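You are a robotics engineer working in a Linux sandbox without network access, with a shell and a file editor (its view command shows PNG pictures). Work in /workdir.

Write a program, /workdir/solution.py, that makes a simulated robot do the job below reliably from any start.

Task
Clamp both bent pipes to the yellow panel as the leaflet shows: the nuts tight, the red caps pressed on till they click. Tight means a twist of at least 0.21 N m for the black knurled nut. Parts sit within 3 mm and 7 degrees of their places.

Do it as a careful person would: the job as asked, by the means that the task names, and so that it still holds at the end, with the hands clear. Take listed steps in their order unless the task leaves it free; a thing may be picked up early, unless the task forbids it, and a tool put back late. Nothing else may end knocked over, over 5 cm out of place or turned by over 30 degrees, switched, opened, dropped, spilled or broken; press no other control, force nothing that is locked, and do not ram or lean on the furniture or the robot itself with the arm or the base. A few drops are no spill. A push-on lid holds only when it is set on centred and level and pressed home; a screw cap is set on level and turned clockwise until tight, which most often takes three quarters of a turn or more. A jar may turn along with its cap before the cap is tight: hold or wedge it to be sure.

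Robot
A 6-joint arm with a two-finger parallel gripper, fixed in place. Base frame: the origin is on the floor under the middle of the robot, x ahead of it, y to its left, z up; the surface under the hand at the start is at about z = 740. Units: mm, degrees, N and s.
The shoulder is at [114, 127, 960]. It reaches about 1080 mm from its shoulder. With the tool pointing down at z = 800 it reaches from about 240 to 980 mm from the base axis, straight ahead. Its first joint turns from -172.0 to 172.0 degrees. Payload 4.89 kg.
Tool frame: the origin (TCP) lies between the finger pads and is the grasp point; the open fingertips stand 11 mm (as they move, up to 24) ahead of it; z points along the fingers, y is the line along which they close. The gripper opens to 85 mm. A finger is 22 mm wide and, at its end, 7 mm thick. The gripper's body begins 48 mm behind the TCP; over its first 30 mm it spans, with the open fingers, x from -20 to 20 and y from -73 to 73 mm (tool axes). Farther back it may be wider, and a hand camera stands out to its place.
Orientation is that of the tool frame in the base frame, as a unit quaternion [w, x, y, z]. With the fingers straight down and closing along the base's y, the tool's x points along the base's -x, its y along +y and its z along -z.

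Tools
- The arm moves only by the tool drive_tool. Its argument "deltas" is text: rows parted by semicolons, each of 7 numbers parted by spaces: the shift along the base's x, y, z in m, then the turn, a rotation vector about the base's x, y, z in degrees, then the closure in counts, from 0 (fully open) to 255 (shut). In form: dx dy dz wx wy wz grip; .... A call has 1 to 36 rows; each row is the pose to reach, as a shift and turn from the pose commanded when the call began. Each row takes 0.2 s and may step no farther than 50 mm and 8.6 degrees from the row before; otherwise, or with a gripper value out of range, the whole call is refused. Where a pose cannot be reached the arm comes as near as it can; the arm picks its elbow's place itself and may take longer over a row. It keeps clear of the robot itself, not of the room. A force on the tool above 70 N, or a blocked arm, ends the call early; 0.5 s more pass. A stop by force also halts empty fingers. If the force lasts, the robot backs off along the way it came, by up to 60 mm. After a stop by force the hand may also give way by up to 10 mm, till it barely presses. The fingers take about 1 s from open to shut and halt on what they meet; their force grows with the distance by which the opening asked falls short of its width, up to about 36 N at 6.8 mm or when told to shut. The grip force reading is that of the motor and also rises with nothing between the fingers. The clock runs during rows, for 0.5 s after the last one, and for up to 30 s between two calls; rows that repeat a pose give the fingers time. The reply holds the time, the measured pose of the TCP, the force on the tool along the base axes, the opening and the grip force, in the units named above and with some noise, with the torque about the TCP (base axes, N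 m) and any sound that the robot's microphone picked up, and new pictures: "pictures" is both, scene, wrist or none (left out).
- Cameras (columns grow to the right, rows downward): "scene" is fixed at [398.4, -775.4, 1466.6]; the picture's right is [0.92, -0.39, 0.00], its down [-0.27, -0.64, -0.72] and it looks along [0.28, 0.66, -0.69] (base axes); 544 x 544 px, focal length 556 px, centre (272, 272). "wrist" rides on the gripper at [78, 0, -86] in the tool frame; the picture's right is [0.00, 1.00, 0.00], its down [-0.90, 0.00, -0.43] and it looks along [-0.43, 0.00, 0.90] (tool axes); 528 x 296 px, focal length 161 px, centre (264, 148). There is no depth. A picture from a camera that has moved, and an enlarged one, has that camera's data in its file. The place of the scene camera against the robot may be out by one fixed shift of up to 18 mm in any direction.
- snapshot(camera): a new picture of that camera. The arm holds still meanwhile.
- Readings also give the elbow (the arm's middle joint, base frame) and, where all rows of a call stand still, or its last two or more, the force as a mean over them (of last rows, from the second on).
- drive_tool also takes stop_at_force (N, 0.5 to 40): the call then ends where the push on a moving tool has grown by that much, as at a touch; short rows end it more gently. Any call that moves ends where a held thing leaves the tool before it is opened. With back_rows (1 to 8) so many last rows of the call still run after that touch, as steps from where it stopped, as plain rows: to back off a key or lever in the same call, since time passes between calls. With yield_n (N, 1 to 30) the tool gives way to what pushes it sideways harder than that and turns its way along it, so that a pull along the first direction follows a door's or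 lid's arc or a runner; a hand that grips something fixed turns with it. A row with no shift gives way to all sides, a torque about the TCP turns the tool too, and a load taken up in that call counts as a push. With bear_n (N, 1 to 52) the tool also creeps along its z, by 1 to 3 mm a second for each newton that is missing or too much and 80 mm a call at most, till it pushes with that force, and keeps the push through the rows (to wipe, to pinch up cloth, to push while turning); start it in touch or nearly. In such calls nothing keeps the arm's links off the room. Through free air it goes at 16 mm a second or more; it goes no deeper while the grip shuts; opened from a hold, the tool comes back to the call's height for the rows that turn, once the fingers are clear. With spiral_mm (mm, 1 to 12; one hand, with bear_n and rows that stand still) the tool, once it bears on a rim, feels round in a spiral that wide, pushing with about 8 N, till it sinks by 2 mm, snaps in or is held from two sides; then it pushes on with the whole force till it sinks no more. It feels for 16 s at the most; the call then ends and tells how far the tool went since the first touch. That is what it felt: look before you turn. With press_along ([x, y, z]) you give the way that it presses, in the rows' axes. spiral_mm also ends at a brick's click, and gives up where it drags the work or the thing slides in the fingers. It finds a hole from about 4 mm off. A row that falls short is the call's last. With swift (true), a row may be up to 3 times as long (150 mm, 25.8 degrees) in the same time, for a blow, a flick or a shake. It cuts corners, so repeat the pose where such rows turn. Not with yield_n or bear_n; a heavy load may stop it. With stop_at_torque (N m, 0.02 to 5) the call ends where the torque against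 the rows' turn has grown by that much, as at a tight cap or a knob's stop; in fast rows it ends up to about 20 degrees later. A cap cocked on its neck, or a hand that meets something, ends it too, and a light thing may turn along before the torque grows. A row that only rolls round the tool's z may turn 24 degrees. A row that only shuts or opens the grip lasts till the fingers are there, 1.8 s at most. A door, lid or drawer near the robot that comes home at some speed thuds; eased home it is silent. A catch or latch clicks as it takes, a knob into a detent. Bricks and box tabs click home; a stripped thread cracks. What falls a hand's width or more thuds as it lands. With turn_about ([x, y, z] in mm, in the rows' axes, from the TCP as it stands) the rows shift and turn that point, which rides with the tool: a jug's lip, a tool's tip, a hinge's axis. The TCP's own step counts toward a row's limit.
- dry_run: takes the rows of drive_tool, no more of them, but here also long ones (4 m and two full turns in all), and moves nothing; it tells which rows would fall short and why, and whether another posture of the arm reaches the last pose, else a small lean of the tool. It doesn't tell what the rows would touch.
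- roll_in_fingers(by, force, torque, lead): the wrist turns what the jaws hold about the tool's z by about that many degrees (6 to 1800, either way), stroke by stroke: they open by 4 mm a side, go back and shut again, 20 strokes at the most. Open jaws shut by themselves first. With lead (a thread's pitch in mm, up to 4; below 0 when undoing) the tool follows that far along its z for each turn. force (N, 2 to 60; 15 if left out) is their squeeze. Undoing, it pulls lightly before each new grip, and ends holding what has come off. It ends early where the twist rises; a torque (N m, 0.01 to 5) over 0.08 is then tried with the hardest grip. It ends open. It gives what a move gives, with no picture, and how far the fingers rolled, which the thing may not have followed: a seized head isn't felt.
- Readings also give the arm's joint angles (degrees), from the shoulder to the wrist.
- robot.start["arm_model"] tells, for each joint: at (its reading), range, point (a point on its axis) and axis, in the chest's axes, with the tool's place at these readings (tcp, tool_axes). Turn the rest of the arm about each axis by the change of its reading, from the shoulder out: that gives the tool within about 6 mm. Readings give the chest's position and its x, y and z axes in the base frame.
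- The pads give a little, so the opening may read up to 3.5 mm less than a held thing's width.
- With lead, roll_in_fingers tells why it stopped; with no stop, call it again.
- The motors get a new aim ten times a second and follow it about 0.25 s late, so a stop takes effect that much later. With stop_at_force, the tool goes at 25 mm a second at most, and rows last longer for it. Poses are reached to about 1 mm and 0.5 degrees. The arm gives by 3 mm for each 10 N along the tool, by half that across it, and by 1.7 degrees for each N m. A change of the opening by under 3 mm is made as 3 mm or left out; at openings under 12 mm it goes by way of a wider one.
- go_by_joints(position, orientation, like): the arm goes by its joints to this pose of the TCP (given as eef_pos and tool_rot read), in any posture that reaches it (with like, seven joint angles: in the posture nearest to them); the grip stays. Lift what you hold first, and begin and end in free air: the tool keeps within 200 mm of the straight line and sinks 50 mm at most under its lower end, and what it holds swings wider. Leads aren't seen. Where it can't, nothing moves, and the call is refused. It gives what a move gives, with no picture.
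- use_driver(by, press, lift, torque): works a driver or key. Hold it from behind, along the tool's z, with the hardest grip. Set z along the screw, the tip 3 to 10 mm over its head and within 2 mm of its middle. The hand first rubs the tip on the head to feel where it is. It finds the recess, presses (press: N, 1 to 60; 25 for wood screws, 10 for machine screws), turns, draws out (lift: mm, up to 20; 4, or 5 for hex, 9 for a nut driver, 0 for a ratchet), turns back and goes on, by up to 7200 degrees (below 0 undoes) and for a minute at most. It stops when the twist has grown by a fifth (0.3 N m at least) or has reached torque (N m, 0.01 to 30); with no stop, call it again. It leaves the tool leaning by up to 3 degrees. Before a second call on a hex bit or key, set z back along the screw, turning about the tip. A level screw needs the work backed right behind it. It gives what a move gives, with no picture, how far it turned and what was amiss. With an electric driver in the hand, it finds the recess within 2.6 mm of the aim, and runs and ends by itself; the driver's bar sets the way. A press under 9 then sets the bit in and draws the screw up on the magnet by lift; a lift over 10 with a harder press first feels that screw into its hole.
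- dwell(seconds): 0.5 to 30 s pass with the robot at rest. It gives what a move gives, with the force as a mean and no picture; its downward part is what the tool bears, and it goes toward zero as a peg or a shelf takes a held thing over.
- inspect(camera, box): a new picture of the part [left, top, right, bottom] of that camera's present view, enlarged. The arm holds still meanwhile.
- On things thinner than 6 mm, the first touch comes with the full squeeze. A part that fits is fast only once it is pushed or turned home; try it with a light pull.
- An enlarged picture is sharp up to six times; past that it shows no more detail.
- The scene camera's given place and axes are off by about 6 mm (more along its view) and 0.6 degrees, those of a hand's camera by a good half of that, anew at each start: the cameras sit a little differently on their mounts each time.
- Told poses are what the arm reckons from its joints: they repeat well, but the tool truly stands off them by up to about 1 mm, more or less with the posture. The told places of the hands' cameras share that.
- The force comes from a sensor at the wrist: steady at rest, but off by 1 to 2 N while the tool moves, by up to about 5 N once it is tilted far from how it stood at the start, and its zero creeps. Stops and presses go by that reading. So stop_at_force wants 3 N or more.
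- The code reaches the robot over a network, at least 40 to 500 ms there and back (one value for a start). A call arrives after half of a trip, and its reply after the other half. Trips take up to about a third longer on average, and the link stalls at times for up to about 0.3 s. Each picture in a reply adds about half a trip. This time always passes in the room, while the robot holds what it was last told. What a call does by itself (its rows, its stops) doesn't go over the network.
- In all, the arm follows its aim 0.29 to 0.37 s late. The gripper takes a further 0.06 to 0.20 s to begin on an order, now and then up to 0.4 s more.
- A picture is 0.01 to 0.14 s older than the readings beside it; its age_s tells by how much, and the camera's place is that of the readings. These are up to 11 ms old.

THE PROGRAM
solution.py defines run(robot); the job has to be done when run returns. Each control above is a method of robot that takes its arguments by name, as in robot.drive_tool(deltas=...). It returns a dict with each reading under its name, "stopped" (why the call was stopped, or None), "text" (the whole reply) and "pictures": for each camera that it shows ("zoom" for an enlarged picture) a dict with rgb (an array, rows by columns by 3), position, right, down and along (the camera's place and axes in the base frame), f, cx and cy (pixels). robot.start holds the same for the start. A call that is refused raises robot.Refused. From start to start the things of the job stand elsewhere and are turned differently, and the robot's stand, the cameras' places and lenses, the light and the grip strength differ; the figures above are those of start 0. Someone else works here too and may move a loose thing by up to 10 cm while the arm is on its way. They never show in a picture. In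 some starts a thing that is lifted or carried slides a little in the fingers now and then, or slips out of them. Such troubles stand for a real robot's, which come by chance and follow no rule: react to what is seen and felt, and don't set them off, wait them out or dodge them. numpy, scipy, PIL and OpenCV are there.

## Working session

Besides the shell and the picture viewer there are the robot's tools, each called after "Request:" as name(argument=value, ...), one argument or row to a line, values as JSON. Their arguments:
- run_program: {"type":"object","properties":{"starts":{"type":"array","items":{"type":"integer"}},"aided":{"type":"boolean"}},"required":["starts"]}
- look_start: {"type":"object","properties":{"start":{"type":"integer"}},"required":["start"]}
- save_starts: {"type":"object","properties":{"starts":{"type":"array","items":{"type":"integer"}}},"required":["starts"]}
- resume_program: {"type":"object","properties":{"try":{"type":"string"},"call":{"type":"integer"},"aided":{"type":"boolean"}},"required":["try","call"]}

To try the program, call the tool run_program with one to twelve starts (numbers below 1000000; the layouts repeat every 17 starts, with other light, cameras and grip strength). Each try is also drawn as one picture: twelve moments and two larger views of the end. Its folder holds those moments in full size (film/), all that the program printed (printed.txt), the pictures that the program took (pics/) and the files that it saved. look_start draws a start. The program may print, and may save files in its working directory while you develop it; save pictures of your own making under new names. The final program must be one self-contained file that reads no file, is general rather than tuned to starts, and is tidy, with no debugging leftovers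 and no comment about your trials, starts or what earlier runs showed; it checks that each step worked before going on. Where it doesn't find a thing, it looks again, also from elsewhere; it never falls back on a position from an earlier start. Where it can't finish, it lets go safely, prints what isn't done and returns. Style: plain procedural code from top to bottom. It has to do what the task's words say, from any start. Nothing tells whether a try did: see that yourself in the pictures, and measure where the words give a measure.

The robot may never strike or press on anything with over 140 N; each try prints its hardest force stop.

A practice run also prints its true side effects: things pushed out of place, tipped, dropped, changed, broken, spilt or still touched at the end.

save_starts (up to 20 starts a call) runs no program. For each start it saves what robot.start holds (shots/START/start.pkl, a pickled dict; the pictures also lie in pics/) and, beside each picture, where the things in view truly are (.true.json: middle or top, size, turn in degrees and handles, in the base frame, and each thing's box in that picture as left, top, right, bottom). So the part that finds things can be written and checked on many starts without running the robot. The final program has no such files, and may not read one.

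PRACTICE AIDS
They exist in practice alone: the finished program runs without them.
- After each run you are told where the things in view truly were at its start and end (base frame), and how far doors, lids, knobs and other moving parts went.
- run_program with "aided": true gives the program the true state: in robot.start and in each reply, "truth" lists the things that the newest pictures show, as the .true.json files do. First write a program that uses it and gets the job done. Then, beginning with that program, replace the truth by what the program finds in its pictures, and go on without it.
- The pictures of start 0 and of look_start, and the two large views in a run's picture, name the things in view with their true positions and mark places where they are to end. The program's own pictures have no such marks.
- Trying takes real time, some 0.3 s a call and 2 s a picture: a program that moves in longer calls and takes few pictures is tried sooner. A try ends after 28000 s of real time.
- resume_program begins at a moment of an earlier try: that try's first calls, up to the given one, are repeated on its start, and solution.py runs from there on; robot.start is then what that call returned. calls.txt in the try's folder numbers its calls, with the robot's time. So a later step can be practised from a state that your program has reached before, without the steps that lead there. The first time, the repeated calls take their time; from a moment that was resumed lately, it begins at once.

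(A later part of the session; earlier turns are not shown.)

```bash
cd /workdir && cat src/d_plan.py src/e_hand.py
```

```text
# ---------------------------------------------------------------- room for the hand

def balls(points, radius):
    return np.c_[points, np.full(len(points), radius)]


def block(length, width, heights, step=6.0):
    spread = lambda size: np.linspace(-size / 2, size / 2, int(size / step) + 2)
    return grid_of(spread(length), spread(width), heights)


def solid(kind):
    """Balls (x, y, z, radius) that cover a thing, in its own frame."""
    if kind in ROUND:
        diameter, _, height = SIZES[kind]
        foot = [(NUT_BOSS[0], 0), (diameter / 2, NUT_BOSS[1])] if kind == "nut" else [(diameter / 2, 0), (diameter / 2, height / 2)]
        rings = foot + [(diameter / 2, height), (diameter / 4, height), (diameter / 4, 0)]
        return balls(np.vstack([ring(radius, z) for radius, z in rings])[:, :3], 0.0)
    if kind in SIZES:
        length, width, height = SIZES[kind]
        return balls(block(length, width, (0, height)), 0.0)
    axis = pipe_runs(kind)
    for x, y, top in pipe_ends(kind):
        axis += [line((x + END_BEND, y, 0), (x, y, END_BEND), 5, 0), line((x, y, 12), (x, y, top - TUBE_RADIUS), 8, 0)]
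    mouths = [ring(TUBE_RADIUS, top, 12, x, y) for x, y, top in pipe_ends(kind)]
    return np.vstack([balls(np.vstack(axis)[:, :3], TUBE_RADIUS), balls(np.vstack(mouths)[:, :3], 0.0)])


def placed(pose, shape):
    return np.c_[carried(pose, shape[:, :3]), shape[:, 3]]


def leaflet_balls():
    board = cell.leaflet @ frame(pitch=-LEAFLET_SLOPE) @ frame(LEAFLET_SIZE[1] / 2)
    return placed(board, balls(block(*LEAFLET_SIZE[::-1], [0], 10.0), 6.0))


def fixtures():
    """The leaflet, and the channels and studs on the panel, as balls in the base frame."""
    stud = np.vstack([balls(block(*CHANNEL_SIZE[:2], CHANNEL_SIZE[2:]), 0.0), balls(grid_of([0], [0], np.arange(STUD_TOP - 4, 0, -6)), 4.0)])
    return np.vstack([leaflet_balls()] + [placed(cell.panel @ frame(x, y, 0, turn), stud) for x, y, turn in STUDS])


def obstacles(without=None):
    """Everything that stands on the table, as balls in the base frame."""
    return np.vstack([fixtures(), placed(cell.panel, balls(block(*PANEL_SIZE[:2], [0]), 0.0))]
                     + [placed(thing.pose, solid(thing.kind)) for thing in cell.loose + cell.fitted if thing is not without])


def hand_heights(tools, width):
    """For each tool pose, how low each of the hand's boxes reaches."""
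    boxes, up = hand_boxes(width), tools[..., None, 2, :3]
    return tools[..., None, 2, 3] + np.minimum(boxes[:, 0] * up, boxes[:, 1] * up).sum(-1)


def clearance(tool, width, around):
    """The least gap between the hand and these balls; zero if hand or wrist touch the table, or the wrist a ball."""
    boxes, housings = hand_boxes(width), arm_posture(tool).housings
    lowest = min(hand_heights(tool, width).min() - 0.5, housings[:, 2].min() - WRIST_RADIUS)
    if lowest < cell.table or cdist(housings, around[:, :3]).min() < WRIST_RADIUS:
        return 0.0
    near = around[np.linalg.norm(around[:, :3] - tool[:3, 3], axis=1) < 260]
    points = carried(inverse(tool), near[:, :3])[:, None]
    outside = np.maximum(boxes[:, 0] - points, points - boxes[:, 1])
    gaps = np.linalg.norm(np.maximum(outside, 0), axis=2) + np.minimum(outside.max(2), 0)
    return float(np.min(gaps - near[:, 3:], initial=100.0))


# ---------------------------------------------------------------- choosing a grip

def pinches(kind):
    """Where the fingers may take a thing: x, y, the height of the pads' middle and of the tips,
    the turn of the hand, the width held, and a cost."""
    if kind in PIPES:
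        return [(x, y, 45.0, PIPE_TIPS[kind], np.sign(y) * (45 + skew) + flip, 2 * TUBE_RADIUS, abs(skew) / 3 + flip_cost)
                for x, y, _ in pipe_ends(kind) for skew in (0, -12, 12) for flip, flip_cost in ((180, 0), (0, 3))]
    length, width, height = SIZES[kind]
    across, along = TIP_HEIGHTS[kind]
    if kind in ROUND:
        return [(0, 0, 0.6 * height, across, turn, width, 0) for turn in range(0, 360, 15)]
    return [(0, 0, 0.7 * height, tips, turn + flip, span, cost) for flip in (0, 180)
            for tips, turn, span, cost in ((across, 0, width, 0), (along, 90, length, 30 if kind == "plate" else 1))]


def grips(kind, lean):
    """The grips with the hand leaning this much about the line along which it closes."""
    found = []
    for x, y, middle, tips, turn, width, cost in pinches(kind):
        depth = (middle - tips - 11 * abs(np.sin(np.radians(lean)))) / np.cos(np.radians(lean))
        pose = frame(x, y, middle, turn, lean) @ frame(z=tip_length(width) - depth) @ POINTING_DOWN
        found.append(SimpleNamespace(pose=pose, width=width, cost=cost))
    return found


def tool_cost(tool, width, around):
    """How awkward the hand stands at this pose; infinite where it cannot stand or rise from there."""
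    if not (within_reach(tool) and within_reach(hovering(tool))):
        return np.inf
    gap = clearance(tool, width, around)
    return np.inf if gap < 0.5 else 40 / gap + abs(arm_posture(tool).roll) / 45


def hovering(tool, height=HOVER_HEIGHT):
    """This tool pose, at the height at which it passes over everything."""
    return raised(tool, cell.table + height - tool[2, 3])


def alike(kind, pose):
    """The poses in which a thing looks the same."""
    turns = [0] if kind in PIPES else range(0, 360, 15 if kind in ROUND else 180)
    return [pose @ frame(yaw=turn) for turn in turns]


def plans_for(thing, target, lean, shift=(0, 0, 0)):
    """Ways to take a thing, shifted by so much, and bring it to the target, each with its cost."""
    around = obstacles(without=thing)
    options = [(grip.cost + tool_cost(frame(*shift) @ thing.pose @ grip.pose, grip.width + FINGER_PLAY, around), grip)
               for way in {lean, -lean} for grip in grips(thing.kind, way)]
    options = sorted((option for option in options if np.isfinite(option[0])), key=lambda option: option[0])
    plans = [SimpleNamespace(thing=thing, grip=grip, goal=goal,
                             cost=cost + tool_cost(goal @ grip.pose, grip.width + RELEASE_PLAY, around))
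             for cost, grip in options[:3 if thing.kind in ROUND else None] for goal in alike(thing.kind, target)]
    return [plan for plan in plans if np.isfinite(plan.cost)]


def best_plan(things, target):
    """The handiest plan for any of these things, with the least lean; None if there is none."""
    for lean in LEANS:
        plans = [plan for thing in things for plan in plans_for(thing, target, lean)]
        if plans:
            return min(plans, key=lambda plan: plan.cost)
    return None


def slides_freely(thing, shift, around):
    """Whether a thing can slide so far without running into another or near the table's edge."""
    shape = placed(thing.pose, solid(thing.kind))[:, :3]
    end = carried(inverse(cell.panel), shape + shift)
    nearest = cKDTree(around[:, :2])
    gaps = [nearest.query((shape + share * shift)[:, :2])[0].min() for share in np.linspace(0, 1, 15)]
    return (min(gaps) > min(gaps[0] - 2, 18) and end[:, 0].min() > TABLE_EXTENT[0][0] + 15
            and np.abs(end[:, 1]).max() < TABLE_EXTENT[1][1] - 35)


def plan_drag(thing, target):
    """How to draw a thing to where it can be taken: the pose of the shut fingers on it and the shift, or None."""
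    around = obstacles(without=thing)
    if thing.kind in PIPES:
        spots = np.vstack(pipe_runs(thing.kind))[::8, :3] + (0, 0, TUBE_RADIUS)
    else:
        spots = [(0, 0, SIZES[thing.kind][2])]
    touches = [frame(*spot, turn, lean) @ frame(-11 * np.sign(lean), 0, tip_length(0)) @ POINTING_DOWN
               for spot in carried(thing.pose, spots) for turn in range(0, 360, 30) for lean in range(-56, 57, 14)]
    costs = [tool_cost(pose, 0, around) + tilt_of(pose) / 6 for pose in touches]
    touches = [touches[i] for i in np.argsort(costs)[:10] if np.isfinite(costs[i])]
    homeward = np.degrees(np.arctan2(-thing.pose[1, 3], -thing.pose[0, 3]))
    for distance, turn in grid_of((60, 100, 30), (0, 30, -30, 60, -60, 90, -90, 130, -130, 180)):
        shift = frame(yaw=homeward + turn)[:3, 0] * distance
        if slides_freely(thing, shift, around) and any(plans_for(thing, target, lean, shift) for lean in LEANS[::2]):
            for pose in touches:
                if all(np.isfinite(tool_cost(frame(*share * shift) @ pose, 0, around)) for share in (0.3, 0.6, 1)):
                    return pose, shift
    return None


def seat(kind, index=0):
    """Where a thing belongs on the panel."""
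    axis = CHANNEL_FLOOR + HALF_SIZE[2]
    if kind in PIPES:
        return cell.panel @ frame(STUDS[2][0] + (GROOVE_OFFSET if kind == "outer" else -GROOVE_OFFSET), 0, axis)
    if kind == "cap":
        pipe = list(PIPES)[index // 2]
        return seat(pipe) @ frame(*pipe_ends(pipe)[index % 2] - (0, 0, CAP_DEPTH))
    top = axis + HALF_SIZE[2] + PLATE_SHEET
    heights = {"lower": CHANNEL_FLOOR, "upper": axis, "plate": top - PLATE_SIZE[2], "nut": top}
    x, y, turn = STUDS[index]
    return cell.panel @ frame(x, y, heights[kind], turn)


# ---------------------------------------------------------------- taking and setting down

def travel(goal, sweep=0.0):
    """Pass over the things to the goal, keeping the hand and what sweeps round it off the leaflet."""
    first, last = straightened(tool_pose()), straightened(goal)
    limit = cell.panel[0, 3] + PANEL_SIZE[0] / 2 - sweep - 2 * max(tilt_of(first), tilt_of(last))
    detour = [frame(limit - end[0, 3]) @ end for end in (first, last)
              if end[0, 3] > limit + 5 and (sweep or apart(first, last) > 60)]
    for stop in (first, *detour, last, goal):
        if not arrived_at(stop):
            move(stop, 35.0)


def rise(height=HOVER_HEIGHT):
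    """Go straight up until the hand passes over everything, and on to this height."""
    if tool_pose()[2, 3] < cell.table + HOVER_HEIGHT - 2:
        move(hovering(tool_pose()), 25.0)
    if tool_pose()[2, 3] < cell.table + height - 2:
        move(pulled_in(hovering(tool_pose(), height)), 25.0)


def above_of(pose):
    """How far the tool stands above this pose."""
    return tool_pose()[2, 3] - pose[2, 3]


def around_it(kind, pose, margin):
    """The corners of a box round a small part."""
    reach = SIZES[kind][0] / 2 + margin
    return pose[:3, 3] + grid_of((-reach, reach), (-reach, reach), (0, SIZES[kind][2]))


def look_closely(thing, grip):
    """Measure a loose thing from above, and leave the hand over it; false if it is no longer there."""
    if thing.kind in PIPES and stands_free(thing):
        pose = measure_pipe(thing.kind, thing.pose)
        if pose is None:
            return False
        thing.pose = pose
    rise()
    set_opening(FULL_OPENING)
    travel(hovering(thing.pose @ grip.pose))
    if thing.kind in PIPES:
        end = carried(thing.pose, min(pipe_ends(thing.kind), key=lambda end: np.linalg.norm(end - grip.pose[:3, 3])))
        mouth = see_mouth(end)
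        return mouth is not None and np.linalg.norm(mouth - end) < 4
    picture = close_up(around_it(thing.kind, thing.pose, 10))
    pose, _ = search(picture, thing.kind, thing.pose, 7.5, np.arange(-12, 13, 3))
    pose, support = fit_standing(picture, thing.kind, pose)
    clarity = edge_strength(picture, visible_outline(picture, OUTLINES[thing.kind], pose), pose[None])[0]
    note("look", thing.kind, clarity, support, (inverse(thing.pose) @ pose)[:2, 3], picture=(picture, OUTLINES[thing.kind], pose))  # DEV
    thing.pose = pose
    return clarity > 0.45 and support > 0.58


def see_mouth(guess, height_spread=0.0):
    """The middle of the pipe's mouth that lies near this point, or None."""
    picture = close_up(guess + grid_of((-20, 20), (-20, 20), [0]))
    shifts = np.arange(-9, 9.1, 0.75)
    poses = frame(*guess) @ nudges(grid_of(shifts, shifts, [-height_spread, 0, height_spread], [0], [0], [0]))
    best = poses[edge_strength(picture, mouth_outline(FROM_ABOVE), poses).argmax()]
    pose, support = fit([picture], mouth_outline, best, (3, 3, height_spread, 0, 0, 0), (1, 0.6, 0.4, 0.3))
    note("mouth", support, pose[:3, 3] - guess, picture=(picture, mouth_outline, pose))  # DEV
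    return pose[:3, 3] if support > 0.6 else None


def views_of(point, radius=16.0, offset=(0, 0)):
    """Tool poses from which the hand camera sees round this point past the fingers; those first
    that put it nearest to the place above the point, or so far off it."""
    around, wanted = obstacles(), frame(*point[:2] + offset)
    options = []
    for yaw, back in grid_of(range(-150, 151, 30), (0, 50, 100)):
        tool = viewpoint(wanted[0, 3] - back, wanted[1, 3], cell.table + HOVER_HEIGHT - CAMERA_IN_TOOL[2], yaw)
        if (within_reach(tool) and in_view(view_from(tool), point + ring(radius, 0)[:, :3]).all()
                and clearance(tool, FULL_OPENING, around) > 12):
            options.append((apart(tool @ cell.camera_in_tool, wanted) + abs(yaw) / 5, tool))
    return [tool for _, tool in sorted(options, key=lambda option: option[0])]


def visit_mouth(guess, height_spread=0.0):
    """Go and look for a pipe's mouth from above, from a second place if need be."""
    rise()
    set_opening(FULL_OPENING)
    for tool in views_of(guess)[:2]:
        travel(tool)
        mouth = see_mouth(guess, height_spread)
        if mouth is not None:
            return mouth
    return None


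def measure_pipe(kind, guess):
    """A lying pipe's pose from its two mouths; None if they are not there."""
    on_panel = guess[2, 3] > cell.panel[2, 3]
    mouths = [visit_mouth(end, 4.0 if on_panel else 0.0) for end in carried(guess, pipe_ends(kind))]
    if any(mouth is None for mouth in mouths):
        return None
    across, middle = mouths[0] - mouths[1], np.mean(mouths, axis=0)
    if abs(np.linalg.norm(across) - 2 * PIPES[kind].half_width) > 3:
        return None
    return frame(*middle, np.degrees(np.arctan2(-across[0], across[1]))) @ frame(PIPES[kind].length, 0, -END_HEIGHT)


def holding(grip):
    return abs(opening() - grip.width) < 3.6


def carrying_height(kind):
    return HOVER_HEIGHT + (45 if kind in PIPES else 0)


def grasp(plan):
    """Grip the thing where it lies; false if that did not work."""
    thing, grip = plan.thing, plan.grip
    home = thing.pose @ grip.pose
    if come_down(home, grip.width + FINGER_PLAY, 45) and above_of(home) > 1:
        note("blocked", above_of(home))  # DEV
        return False
    set_opening(grip.width - 5 if thing.kind == "cap" else 0)
    note("gripped", thing.kind, grip.width, "lean", tilt_of(home), opening(), cell.reading["grasp_force"], cell.reading["ft_force"], home[:3, 3])  # DEV
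    if not holding(grip):
        set_opening(grip.width + FINGER_PLAY)
        return False
    forget(thing)
    cell.in_hand = plan
    grip.held = inverse(tool_pose()) @ thing.pose
    return True


def forget(thing):
    cell.loose = [other for other in cell.loose if other is not thing]


def let_go():
    set_opening(cell.in_hand.grip.width + RELEASE_PLAY)
    cell.in_hand = None
    rise()


def carry(pose):
    """Carry the held thing over the others until it hangs above this pose; false if it is lost."""
    kind, grip = cell.in_hand.thing.kind, cell.in_hand.grip
    rise(carrying_height(kind))
    if holding(grip):
        travel(pulled_in(hovering(pose @ inverse(grip.held), carrying_height(kind))), 220.0 if kind in PIPES else 0.0)
    return holding(grip)


def set_down(pose):
    """Lower the held thing, which hangs above this pose, until it touches."""
    home = pose @ inverse(cell.in_hand.grip.held)
    move(hovering(home))
    move(raised(home, 25), 25.0)
    feel(raised(home, -8), 4)
    note("set down", above_of(home), cell.reading["ft_force"], opening())  # DEV


def put_back():
    """Set what the fingers hold down where it was taken from; false if they hold nothing."""
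    plan = cell.in_hand
    held = plan is not None and holding(plan.grip)
    note("PUT BACK", held)  # DEV
    held = held and carry(plan.thing.pose)
    if held:
        set_down(plan.thing.pose)
        held = holding(plan.grip)
        cell.loose += [plan.thing] * held
    if plan:
        let_go()
    rise()
    return held


def come_down(home, width, slowly=25):
    """Bring the fingers, opened this wide, down to a tool pose; true if they touch something before."""
    rise()
    set_opening(width)
    travel(hovering(home))
    move(raised(home, slowly), 25.0)
    return feel(home, 4)


def draw_clear(things, target):
    """Draw one of the things, none of which can be gripped where it lies, out with the fingertips."""
    for thing in things:
        drag = plan_drag(thing, target)
        note("DRAG", thing.kind, thing.pose[:3, 3], drag and (tilt_of(drag[0]), drag[1]))  # DEV
        if drag and come_down(raised(drag[0], -6), 0):
            drive([[*(share * drag[1] - (0, 0, 2.5)), 0, 0, 0] for share in np.linspace(0, 1, 16)])
            note("dragged", cell.reading["ft_force"], cell.reading["stopped"], tool_pose()[:3, 3] - drag[0][:3, 3])  # DEV
            break
    rise()


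def fetch(kind, target):
    """Get a thing of this kind into the fingers, held so that it can be brought to the target."""
    for offset in (0, 30, -30, 15, -15, 0):
        things = [thing for thing in cell.loose if thing.kind == kind and (kind in PIPES or stands_free(thing))]
        plan = best_plan(things, target)
        if plan is None:
            draw_clear(things, target)
        elif look_closely(plan.thing, plan.grip) and grasp(plan):
            return plan
        else:
            cell.lost_at = plan.thing.pose[:3, 3]
            forget(plan.thing)
        note("FETCH FAILED", kind, len(things), plan is not None)  # DEV
        take_stock(offset)
    raise Failed(f"no {NAMES[kind]} can be picked up")


def moved_outline(pose, edges):
    return np.hstack([carried(pose, edges[:, :3]), edges[:, 3:] @ pose[:3, :3].T])


def measure_in_hand(kind, grip):
    """See how a small part sits in the fingers now; false if it cannot be made out there."""
    tool = tool_pose()
    picture = close_up(around_it(kind, tool @ grip.held, 12))
    pads = frame(z=tip_length(grip.width) - 5)
    part = inverse(pads) @ grip.held
    outline = lambda eye: moved_outline(part, OUTLINES[kind](carried(inverse(part), eye)))
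    reaches = (2, 1.5, 1, 0.6, 0.4)
    found, support = fit([picture], outline, tool @ pads, (1.5, 0.5, 0.1, 0.2, 1, 0.2), reaches)
    change = inverse(tool @ pads) @ found  # DEV
    note("in hand", kind, support, change[:3, 3], turn_between(np.eye(4), change), opening(), picture=(picture, outline, found))  # DEV
    if support < 0.6:
        slides = tool @ pads @ nudges(grid_of(np.arange(-10, 11), [0], np.arange(-4, 9), [0], np.arange(-20, 21, 4), [0]))
        best = slides[edge_strength(picture, visible_outline(picture, outline, tool @ pads), slides).argmax()]
        slid, slid_support = fit([picture], outline, best, (1.5, 0.5, 1.5, 0.2, 3, 0.2), reaches)
        change = inverse(tool @ pads) @ slid  # DEV
        note("SLID", kind, slid_support, change[:3, 3], turn_between(np.eye(4), change), picture=(picture, outline, slid))  # DEV
        if slid_support > support + 0.15:
            found, support = slid, slid_support
    grip.held = inverse(tool) @ found @ part
    return support > 0.3


def measure_pipe_in_hand(kind, grip):
    """See how far the pipe has turned in the fingers about its upright end."""
    tool = tool_pose()
    pipe = grip.held
    outline = lambda eye: moved_outline(pipe, tube_outline(kind, carried(inverse(pipe), eye)))
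    picture = snapshot()
    found, support = fit([warmth_picture(picture)], outline, tool, (2, 0.5, 2, 3, 3, 3), (14, 10, 7, 5, 3, 2))
    turn = wrapped(yaw_of(found @ pipe) - yaw_of(tool @ pipe))
    note("in hand", kind, support, turn, (inverse(tool) @ found)[:3, 3], turn_between(tool, found), picture=(picture, outline, found))  # DEV
    if support > 0.4:
        grip.held = nudges([0, 0, 0, *(turn * tool[2, :3])]) @ pipe


def bring(plan, gap):
    """Hold a small part this far above its goal, as the hand camera sees it; false if it is lost."""
    grip = plan.grip
    above = raised(plan.goal, gap)
    if not carry(above):
        return False
    move(raised(above, 4) @ inverse(grip.held), 20.0)
    if not (holding(grip) and measure_in_hand(plan.thing.kind, grip)):
        return False
    move(above @ inverse(grip.held))
    return True
```

```bash
cd /workdir && cat src/e_stray.py
```

```text
# ---------------------------------------------------------------- small parts, however they lie

def depth_in(kind, points):
    """How deep these points of its own frame lie inside a part; below zero they are outside."""
    length, width, height = SIZES[kind]
    x, y, z = np.abs(points[..., 0]), np.abs(points[..., 1]), points[..., 2]
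    radius = np.hypot(x, y)
    sides = np.minimum(length / 2 - x, width / 2 - y)
    if kind == "cap":
        bevel = (length / 2 - radius + height - z - 1.8) / np.sqrt(2)
        limits = [length / 2 - radius, bevel, np.maximum(radius - TUBE_RADIUS - np.maximum(0.8 - z, 0), z - CAP_DEPTH)]
    elif kind == "nut":
        bevel = (length / 2 - radius + height - z - 1.0) / np.sqrt(2)
        limits = [length / 2 - radius, bevel, radius - HOLE_RADIUS, np.maximum(NUT_BOSS[0] - radius, z - NUT_BOSS[1])]
    elif kind == "plate":
        limits = [sides, radius - HOLE_RADIUS, np.maximum(y - width / 2, z - height) + PLATE_SHEET]
    else:
        limits = [sides, radius - HOLE_RADIUS, np.hypot(x - GROOVE_OFFSET, z - height * (kind == "lower")) - TUBE_RADIUS]
    return np.min(limits + [z, height - z], axis=0)


def box_edges(length, width, height):
    corners = grid_of((-length / 2, length / 2), (-width / 2, width / 2), (0, height))
    return [line(a, b, int(max(b - a) / 4) + 1) for a in corners for b in corners if np.sum(a != b) == 1 and sum(b - a) > 0]


@cache
def edges_of(kind):
    """A part's sharp edges, and lines along its round sides; of these only the contour shows."""
    length, width, height = SIZES[kind]
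    rings, sides = [(HOLE_RADIUS, 0), (HOLE_RADIUS, height)], []
    if kind == "cap":
        rings = [(8.75, height), (10.2, 15.2), (10.55, -0.2), (TUBE_RADIUS, 0.8), (TUBE_RADIUS, CAP_DEPTH)]
        sides = [(length / 2, 0, 15)]
    elif kind == "nut":
        rings += [(14.8, 14.7), (14.8, NUT_BOSS[1]), (NUT_BOSS[0], 0)]
        sides = [(length / 2, NUT_BOSS[1], height), (NUT_BOSS[0], 0, NUT_BOSS[1])]
    sharp = [ring(radius, z, max(16, int(2 * radius))) for radius, z in rings]
    if kind == "plate":
        sharp += box_edges(length, width, height) + box_edges(length, width - 2 * PLATE_SHEET, height - PLATE_SHEET)
        sharp += [ring(HOLE_RADIUS, height - PLATE_SHEET, 16)]
    elif kind == "lower":
        sharp += box_edges(length, width, height) + [groove_edges()]
        sharp += [moved_outline(frame(x, y, height, roll=90), ring(TUBE_RADIUS, 0, 16))
                  for x in (-GROOVE_OFFSET, GROOVE_OFFSET) for y in (-width / 2, width / 2)]
    sharp = np.vstack(sharp)
    sharp = sharp[depth_in(kind, sharp[:, :3]) > -0.3]
    smooth = [line((x, y, low), (x, y, high), 2, 0.25) for radius, low, high in sides for x, y in ring(radius, 0)[:, :2]]
    edges = np.vstack([sharp] + smooth)
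    return edges, np.arange(len(edges)) >= len(sharp)


def shows(kind, way):
    """Which of a part's edges show when it is seen from this direction of its own frame."""
    edges, smooth = edges_of(kind)
    ray = np.arange(1.0, 45.0)[:, None] * way / np.linalg.norm(way)
    free = lambda steps: (depth_in(kind, edges[:, None, :3] + steps) < 0.25).all(1)
    return free(ray) & (free(-ray) | ~smooth)


def free_outline(kind):
    return lambda eye: edges_of(kind)[0][shows(kind, eye - (0, 0, SIZES[kind][2] / 2))]


@cache
def sight_table(kind):
    """Directions all round a part, and the edges that show from each."""
    index = np.arange(400)
    rise_, turn = 1 - (2 * index + 1) / len(index), index * np.pi * (3 - np.sqrt(5))
    ways = np.c_[np.sqrt(1 - rise_ ** 2)[:, None] * np.c_[np.cos(turn), np.sin(turn)], rise_]
    return ways, np.array([shows(kind, way) for way in ways])


@cache
def body_of(kind):
    """Points spread through a part's material."""
    points = (np.random.default_rng(0).random((3000, 3)) - (0.5, 0.5, 0)) * SIZES[kind]
    return points[depth_in(kind, points) > 0.5][:80]


def middle_of(kind):
    return frame(z=SIZES[kind][2] / 2)


def turned_over(kind, poses):
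    """The poses of a part that fills the same place upside down."""
    return poses @ frame(z=SIZES[kind][2], roll=180)


RESTING_WAYS = [frame(), frame(roll=90), frame(pitch=90), frame(roll=180)]


# ---------------------------------------------------------------- finding things that have fallen

def likeness(kind, colours):
    """How much these colours are those of a thing of this kind (0 to 1)."""
    _, warmth, greenness = tints(colours)
    if COLOURS[kind] == "green":
        lead = (greenness - np.abs(warmth) / 2) / 0.12
    elif COLOURS[kind] == "red":
        lead = np.minimum(-greenness / 0.12, warmth / 0.3)
    else:
        lead = np.minimum(2 - 2.4 * np.abs(warmth / cell.table_warmth), 2 - np.abs(greenness) / 0.06)
    return np.clip(lead, 0, 1)


def covered(picture, shape):
    """Which pixels show these balls."""
    mask = np.zeros(picture.image.shape[:2], np.uint8)
    depths = carried(inverse(camera_pose(picture)), shape[:, :3])[:, 2]
    for pixel, radius in zip(project(picture, shape[depths > 20, :3]), ((shape[:, 3] + 4.5) * picture.f / depths)[depths > 20]):
        cv2.circle(mask, [int(v) for v in pixel], int(radius + 0.5), 1, -1)
    return mask > 0


def look_alikes(kind):
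    """The fixtures and the known things of this kind's colour, as balls."""
    things = [thing for thing in cell.loose + cell.fitted if COLOURS[thing.kind] == COLOURS[kind]]
    shapes = [placed(thing.pose, solid(thing.kind)) for thing in things]
    return np.vstack(shapes + [fixtures() if COLOURS[kind] == "grey" else leaflet_balls()])


def stray_spots(pictures, kind):
    """Places where this kind's colour shows on nothing that is known, the likeliest first."""
    points = table_points(2.0, cell.table + 20)
    known = look_alikes(kind)
    mass = np.zeros(points.shape[:2], np.float32)
    for picture in pictures:
        unknown = likeness(kind, picture.image) * ~covered(picture, known)
        seen = sample(unknown, project(picture, points)) * top_view(picture, points)[3]
        mass = np.maximum(mass, cv2.GaussianBlur(cv2.morphologyEx(seen, cv2.MORPH_OPEN, disc(1)) ** 2, (0, 0), 4))
    found = peaks(mass, 0.15, 15) & ~behind_leaflet(points)
    found[:7] = found[:, :14] = found[:, -14:] = False
    merit = mass[found] - np.linalg.norm(points[found] - cell.lost_at, axis=1) / 500
    return points[found][np.argsort(-merit)]


def views_round(spot):
    """Close pictures of a place from above and from three sides."""
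    rise()
    set_opening(FULL_OPENING)
    pictures = []
    for offset in [(0, 0), (70, 130), (-150, 0), (70, -130)]:
        for tool in views_of(spot, 35.0, offset)[:1]:
            travel(tool)
            pictures.append(close_up(spot + grid_of((-45, 45), (-45, 45), (-20, 25))))
    return pictures


def ground_under(points):
    """The height of the panel or the table under each point."""
    return np.where(over_panel(points), cell.panel[2, 3], cell.table)


def room_for(kind, pictures, spot):
    """A grid of 2 mm round a spot that tells where this kind's colour shows in all the pictures and nothing else is."""
    axes = [np.arange(-66, 67, 2.0)] * 2 + [np.arange(-11, 115, 2.0)]
    points = (grid_of(*axes) + (spot[0], spot[1], cell.table)).reshape(len(axes[0]), -1, 3)
    known = look_alikes(kind)
    like = np.mean([sample(likeness(kind, picture.image) * np.where(covered(picture, known), 0.6, 1), project(picture, points))
                    for picture in pictures], axis=0)
    taken = points[..., 2] < ground_under(points)
    for thing in cell.loose + cell.fitted:
        if thing.kind in SIZES and apart(thing.pose, frame(*spot)) < 100:
            taken |= depth_in(thing.kind, carried(inverse(thing.pose), points)) > -0.5
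    values = np.where(taken, -1.0, like ** 2).reshape([len(axis) for axis in axes])
    return SimpleNamespace(points=points.reshape(-1, 3), values=gaussian_filter(values, 0.7))


def grain_of(picture, spot, blur):
    """For each pixel, how clearly edges run there and which way (as a doubled angle), smoothed by so many mm."""
    pixel_size = carried(inverse(camera_pose(picture)), spot)[2] / picture.f
    down, across = np.gradient(np.log(picture.image + 10), pixel_size, axis=(0, 1))
    energy = (across ** 2 + down ** 2).sum(2, keepdims=True)
    field = np.dstack([(down ** 2 - across ** 2).sum(2), -2 * (across * down).sum(2)]) / (energy + 0.1 ** 2)
    return cv2.GaussianBlur(field.astype(np.float32), (0, 0), blur / pixel_size) * np.hypot(1, blur)


def agreement(kind, poses, picture, grain):
    """For each pose, how much of a part's edges is seen in the picture, less a toll for what should be."""
    edges, (ways, showing) = edges_of(kind)[0].astype(np.float32), sight_table(kind)
    seen = (inverse(camera_pose(picture)) @ poses).astype(np.float32)
    points, along = carried_by_all(seen, edges[:, :3]), turned(seen, edges[:, 3:])
    flat = points[..., :2] / points[..., 2:]
    right, down = np.moveaxis(along[..., :2] - flat * along[..., 2:], -1, 0)
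    length = np.hypot(right, down) + 1e-6
    field = sample(grain, picture.centre + picture.f * flat)
    found = (field[..., 0] * (right ** 2 - down ** 2) + field[..., 1] * 2 * right * down) / length
    to_eye = -np.einsum("pij,pi->pj", seen[:, :3, :3], seen[:, :3, 3])
    return ((found - 0.2 * length) * showing[(to_eye @ ways.T).argmax(1)]).mean(1)


def heights_above_ground(kind, poses):
    points = carried_by_all(poses, edges_of(kind)[0][:, :3])
    return (points[..., 2] - ground_under(points)).min(1)


def match(kind, room, grains, poses):
    """How well a part at each pose fills the room of its colour, fits the pictures' edges and rests on the ground."""
    cells = np.round((carried_by_all(poses, body_of(kind)) - room.points[0]) / 2).astype(int)
    score = room.values[tuple(np.moveaxis(np.clip(cells, 0, np.array(room.values.shape) - 1), -1, 0))].mean(1)
    if grains:
        score += 4 * np.mean([agreement(kind, poses, *grain) for grain in grains], axis=0)
        score += 0.15 / (1 + heights_above_ground(kind, poses) ** 2)
    return score


def climb(poses, merit, pivot, strides, rounds):
    """Better the poses by random shifts and turns about a pivot; gives them with their scores, the best first."""
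    scores = merit(poses)
    for _ in range(rounds):
        steps = cell.chance.normal(size=(len(poses), 6)) * strides * (cell.chance.random((len(poses), 6)) < 0.5)
        tried = poses @ pivot @ nudges(steps) @ inverse(pivot)
        new = merit(tried)
        poses, scores = np.where((new > scores)[:, None, None], tried, poses), np.maximum(new, scores)
    order = np.argsort(-scores)
    return poses[order], scores[order]


def survivors(poses, scores, middle, count):
    """Which of these ranked poses are the best, with a handicap for each better one that is much the same."""
    earlier, handicaps = Counter(), []
    for mark in map(tuple, np.round(np.c_[1.5 * poses[:, :3, 2], (poses @ middle)[:, :3, 3] / 25])):
        handicaps.append(3 * earlier[mark] / count)
        earlier[mark] += 1
    return np.argsort(handicaps - scores)[:count]


def free_pose(kind, pictures, spot):
    """The pose of a part that lies in any way near this spot, and how sure that is."""
    room, middle, count = room_for(kind, pictures, spot), middle_of(kind), 3000
    weights = gaussian_filter(np.maximum(room.values, 0), 3).ravel() ** 4 + 1e-12
    weights *= np.hypot(*(room.points - spot)[:, :2].T) < 40
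    poses = nudges(cell.chance.random((count, 1)) * (0, 0, 0, 0, 0, 360)) @ cell.chance.choice(RESTING_WAYS, count)
    poses[::2, :3, :3] = Rotation.from_quat(cell.chance.normal(size=(count // 2, 4))).as_matrix()
    poses[:, :3, 3] = cell.chance.choice(room.points, count, p=weights / weights.sum())
    strides = np.array([1, 1, 1, 6, 6, 0] if kind in ROUND else [1, 1, 1, 3, 3, 3])
    poses, scores = climb(poses @ inverse(middle), partial(match, kind, room, []), middle, 2.5 * strides, 6)
    for blur, keep, rounds in ((2.5, 1500, 3), (2.0, 400, 25), (1.2, 150, 40), (0.7, 40, 70), (0.4, 10, 90)):
        grains = [(picture, grain_of(picture, spot, blur)) for picture in pictures]
        poses = poses[survivors(poses, scores, middle, keep)]
        poses = np.vstack([poses, turned_over(kind, poses)])
        poses, scores = climb(poses, partial(match, kind, room, grains), middle, 0.7 * blur * strides, rounds)
    results = []
    for index in survivors(poses, scores, middle, 6):
        pose, support = fit(pictures, free_outline(kind), poses[index], (1, 1, 1, 2, 2, 2 * (kind not in ROUND)), (1.2, 0.8, 0.6))
        results.append((pose, scores[index] + 2 * support))
    return max(results, key=lambda result: result[1])


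def settled(kind, pose):
    """This pose made exact, if the part all but lies flat on the table."""
    up = pose[2, :3]
    flat = np.round(up) if kind not in ROUND or abs(up[2]) > 0.7 else up * (1, 1, 0) / np.hypot(*up[:2])
    if up @ flat / max(1, np.linalg.norm(flat)) < np.cos(np.radians(6)) or np.linalg.norm(flat) > 1.1:
        return pose
    middle = pose @ middle_of(kind)
    middle[:3, :3] = middle[:3, :3] @ Rotation.align_vectors([up], [flat])[0].as_matrix()
    height = np.linalg.norm(flat * SIZES[kind]) / 2
    if abs(middle[2, 3] - height - cell.table) > 1.5:
        return pose
    middle[2, 3] = cell.table + height
    return middle @ inverse(middle_of(kind))


def examine(kinds, spot):
    """The part near this spot, taken for whichever of these kinds it stands most like; None if there is none."""
    pictures = views_round(spot)
    if len(pictures) < 3:
        return None
    found = []
    for model in {"lower" if kind == "upper" else kind for kind in kinds}:
        pose, sureness = free_pose(model, pictures, spot)
        note("examined", model, sureness, carried(inverse(cell.panel), pose[:3, 3]), pose[:3, 2], picture=(pictures[1], free_outline(model), pose))  # DEV
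        dump_views(pictures, spot, kinds)  # DEV
        twins = {model: pose, "upper": turned_over(model, pose)} if model == "lower" else {model: pose}
        found += [(sureness + twin[2, 2] / 100, kind, twin) for kind, twin in twins.items() if kind in kinds]
    sureness, kind, pose = max(found, key=lambda item: item[0])
    return SimpleNamespace(kind=kind, pose=settled(kind, pose)) if sureness > SURE else None


def missing(kind):
    return NEEDED[kind] > sum(thing.kind == kind for thing in cell.loose + cell.fitted)


def look_for_strays(pictures, colour, hints):
    """Go over the places that show this colour until all the small parts of it are known again."""
    visited = []
    while len(visited) < 7:
        kinds = [kind for kind in SIZES if COLOURS[kind] == colour and missing(kind)]
        if not kinds:
            return
        spots = [carried(hint.pose, (0, 0, 20)) for hint in hints if hint.kind in SIZES and COLOURS[hint.kind] == colour]
        spots += [*stray_spots(pictures, kinds[0])[:3], *(seat("upper", index)[:3, 3] for index in nearest_studs())]
        spots += [*stray_spots(pictures, kinds[0])[3:]]
        spot = next((spot for spot in spots if all(np.hypot(*(spot - old)[:2]) > 22 for old in visited)), None)
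        if spot is None:
            return
        visited.append(spot)
        thing = examine(kinds, spot)
        if thing:
            cell.loose.append(thing)


def nearest_studs():
    """The studs near which something has fallen, the nearest first."""
    distances = [apart(seat("upper", index), frame(*cell.lost_at)) for index in range(len(STUDS))]
    return [index for index in np.argsort(distances) if distances[index] < 100]


# ---------------------------------------------------------------- standing fallen parts up again

def stands_free(thing):
    """Whether a thing stands on the bare table the way up in which it is fitted."""
    foot = thing.pose[2, 3] - TUBE_RADIUS * (thing.kind in PIPES)
    return thing.pose[2, 2] > 0.9999 and abs(foot - cell.table) < 0.5


def odd_plans(thing, jaw):
    """Random ways to pinch a part along the y of this frame in its middle, and to set it down flat.

    Each has a cost, the grip, and the part's pose over the origin of the table when it is set down."""
    kind, count = thing.kind, 4000
    size = np.abs(np.round(jaw[:3, :3])).T @ SIZES[kind] if kind not in ROUND or jaw[2, 2] < 0.5 else SIZES[kind]
    width, tip = size[1], tip_length(size[1])
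    face = grid_of(np.arange(-28, 28.1, 1.0), [width / 2 - 0.15], np.arange(-28, 28.1, 1.0))
    face = face[np.minimum(*(depth_in(kind, carried(jaw, face * (1, side, 1))) for side in (1, -1))) > 0]
    face = face[cell.chance.permutation(len(face))]
    area, face = len(face) / len(face[:200]), face[:200]
    leans, sideways, depth = (cell.chance.uniform(-limit, limit, (count, 1)) for limit in (180, 24, 20))
    tools = nudges(leans * (0, 0, 0, 0, 1, 0)) @ nudges(sideways * (1, 0, 0, 0, 0, 0) + (tip - depth) * (0, 0, 1, 0, 0, 0)) @ POINTING_DOWN
    picks = thing.pose @ jaw @ tools
    bottom = carried(thing.pose, solid(kind)[:, :3])[:, 2].min()
    usable = (picks[:, 2, 2] < -0.42) & (hand_heights(picks, width).min(1) > bottom + 1.3)
    tools, picks = tools[usable], picks[usable]
    on_pad = carried_by_all(inverse(tools), face)
    touching = (np.abs(on_pad[..., 0]) < 10) & (on_pad[..., 2] < tip - 1) & (on_pad[..., 2] > tip - 25)
    hold = np.minimum(touching.sum(1) * area, 90) + 1e-6
    lever = np.linalg.norm(touching @ face[:, ::2], axis=1) / np.maximum(touching.sum(1), 1)
    plans = []
    for quarter in range(4):
        rest = frame(z=size[0 if quarter % 2 else 2] / 2, pitch=90 * quarter)
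        goal, puts = rest @ inverse(jaw), rest @ tools
        heights = np.minimum(hand_heights(puts, width), hand_heights(picks, width) - bottom)
        tips, body = heights.min(1), heights[:, :2].min(1)
        costs = (100 * (1 - goal[2, 2]) + 250 / hold + lever / 4 + 12 * (2 + puts[:, 2, 2] + picks[:, 2, 2])
                 + 6 / np.clip(tips, 0.1, 4) + 60 / np.clip(body, 0.1, 20))
        plans += [SimpleNamespace(thing=thing, cost=costs[i], goal=goal, grip=SimpleNamespace(pose=jaw @ tools[i], width=width))
                  for i in np.flatnonzero((hold > 9) & (puts[:, 2, 2] < -0.42) & (tips > 1.3) & (body > 5))]
    return plans


def jaws_for(kind):
    """Frames in a part's middle along whose y the fingers can close on it."""
    turns = range(0, 360, 15 if kind in ROUND else 90)
    return [middle_of(kind) @ turn for turn in [frame(yaw=yaw) for yaw in turns] + [frame(roll=90), frame(roll=-90)]]


def free_spots(around, near):
    """The three roomiest places on the table that are not far from a point, nor near the table's edges."""
    points = table_points(15.0, cell.table)[6:-20, 9:-9]
    gaps = cKDTree(around[:, :2]).query(points[..., :2])[0]
    merit = (np.minimum(gaps, 100) - np.linalg.norm(points - near, axis=2) / 15).astype(np.float32)
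    best = peaks(merit, -np.inf, 3) & (gaps > 45)
    return points[best][np.argsort(-merit[best])[:3]]


def plan_righting(thing):
    """The best way to take a part as it lies and set it on the bare table, as near upright as can be; or None."""
    around = obstacles(without=thing)
    with_thing = np.vstack([around, placed(thing.pose, solid(thing.kind))])
    spots = free_spots(around, thing.pose[:3, 3])
    plans = [plan for jaw in jaws_for(thing.kind) if abs((thing.pose @ jaw)[2, 1]) < 0.65 for plan in odd_plans(thing, jaw)]
    for upright in (1, 0, -1):
        group = sorted((plan for plan in plans if round(plan.goal[2, 2]) == upright), key=lambda plan: plan.cost)
        group = group[:150] + group[150::len(group) // 600 + 1]
        for plan in group:
            plan.cost += tool_cost(thing.pose @ plan.grip.pose, plan.grip.width + FINGER_PLAY, with_thing)
        for plan in sorted((plan for plan in group if np.isfinite(plan.cost)), key=lambda plan: plan.cost)[:10]:
            goals = [frame(*spot, yaw) @ plan.goal for spot in spots for yaw in range(0, 360, 20)]
            costs = [tool_cost(goal @ plan.grip.pose, plan.grip.width + RELEASE_PLAY, around) for goal in goals]
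            if np.isfinite(min(costs, default=np.inf)):
                plan.goal = goals[np.argmin(costs)]
                return plan
    return None


def right(thing):
    """Take a fallen part and set it on the bare table, a quarter turn nearer to upright; false if it has no grip."""
    plan = plan_righting(thing)
    note("RIGHT", thing.kind, thing.pose[:3, 2], plan and (plan.cost, plan.grip.width, tilt_of(thing.pose @ plan.grip.pose), tilt_of(plan.goal @ plan.grip.pose), plan.goal[:3, 2], plan.goal[:3, 3]))  # DEV
    cell.lost_at = thing.pose[:3, 3]
    if plan is None:
        return False
    if grasp(plan):
        stuck = feel(raised(tool_pose(), 60), 15)
        if not stuck and carry(plan.goal):
            set_down(plan.goal)
            cell.lost_at = plan.goal[:3, 3]
        let_go()
    return True


def take_stock(offset=0.0):
    """Find all loose things again, and stand those that have fallen upright on the bare table."""
    for _ in range(12):
        pictures, seen = survey(offset)
        unmoved = lambda old, new: stands_free(old) and old.kind == new.kind and apart(old.pose, new.pose) < 4
        hints = [new for new in seen if not any(unmoved(old, new) for old in cell.loose)]
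        cell.loose = [old for old in cell.loose if any(unmoved(old, new) for new in seen)]
        for kind in filter(missing, PIPES):
            look_for_pipe(pictures, kind, hints)
        for colour in ("green", "red", "grey"):
            look_for_strays(pictures, colour, hints)
        fallen = [thing for thing in cell.loose if thing.kind in SIZES and not stands_free(thing)]
        note("STOCK", [kind for kind in NEEDED if missing(kind)], [thing.kind for thing in fallen])  # DEV
        if not any(right(thing) for thing in sorted(fallen, key=lambda thing: -(thing.pose @ middle_of(thing.kind))[2, 3])):
            return


def look_for_pipe(pictures, kind, hints):
    cell.loose += [hint for hint in hints if hint.kind == kind]
```

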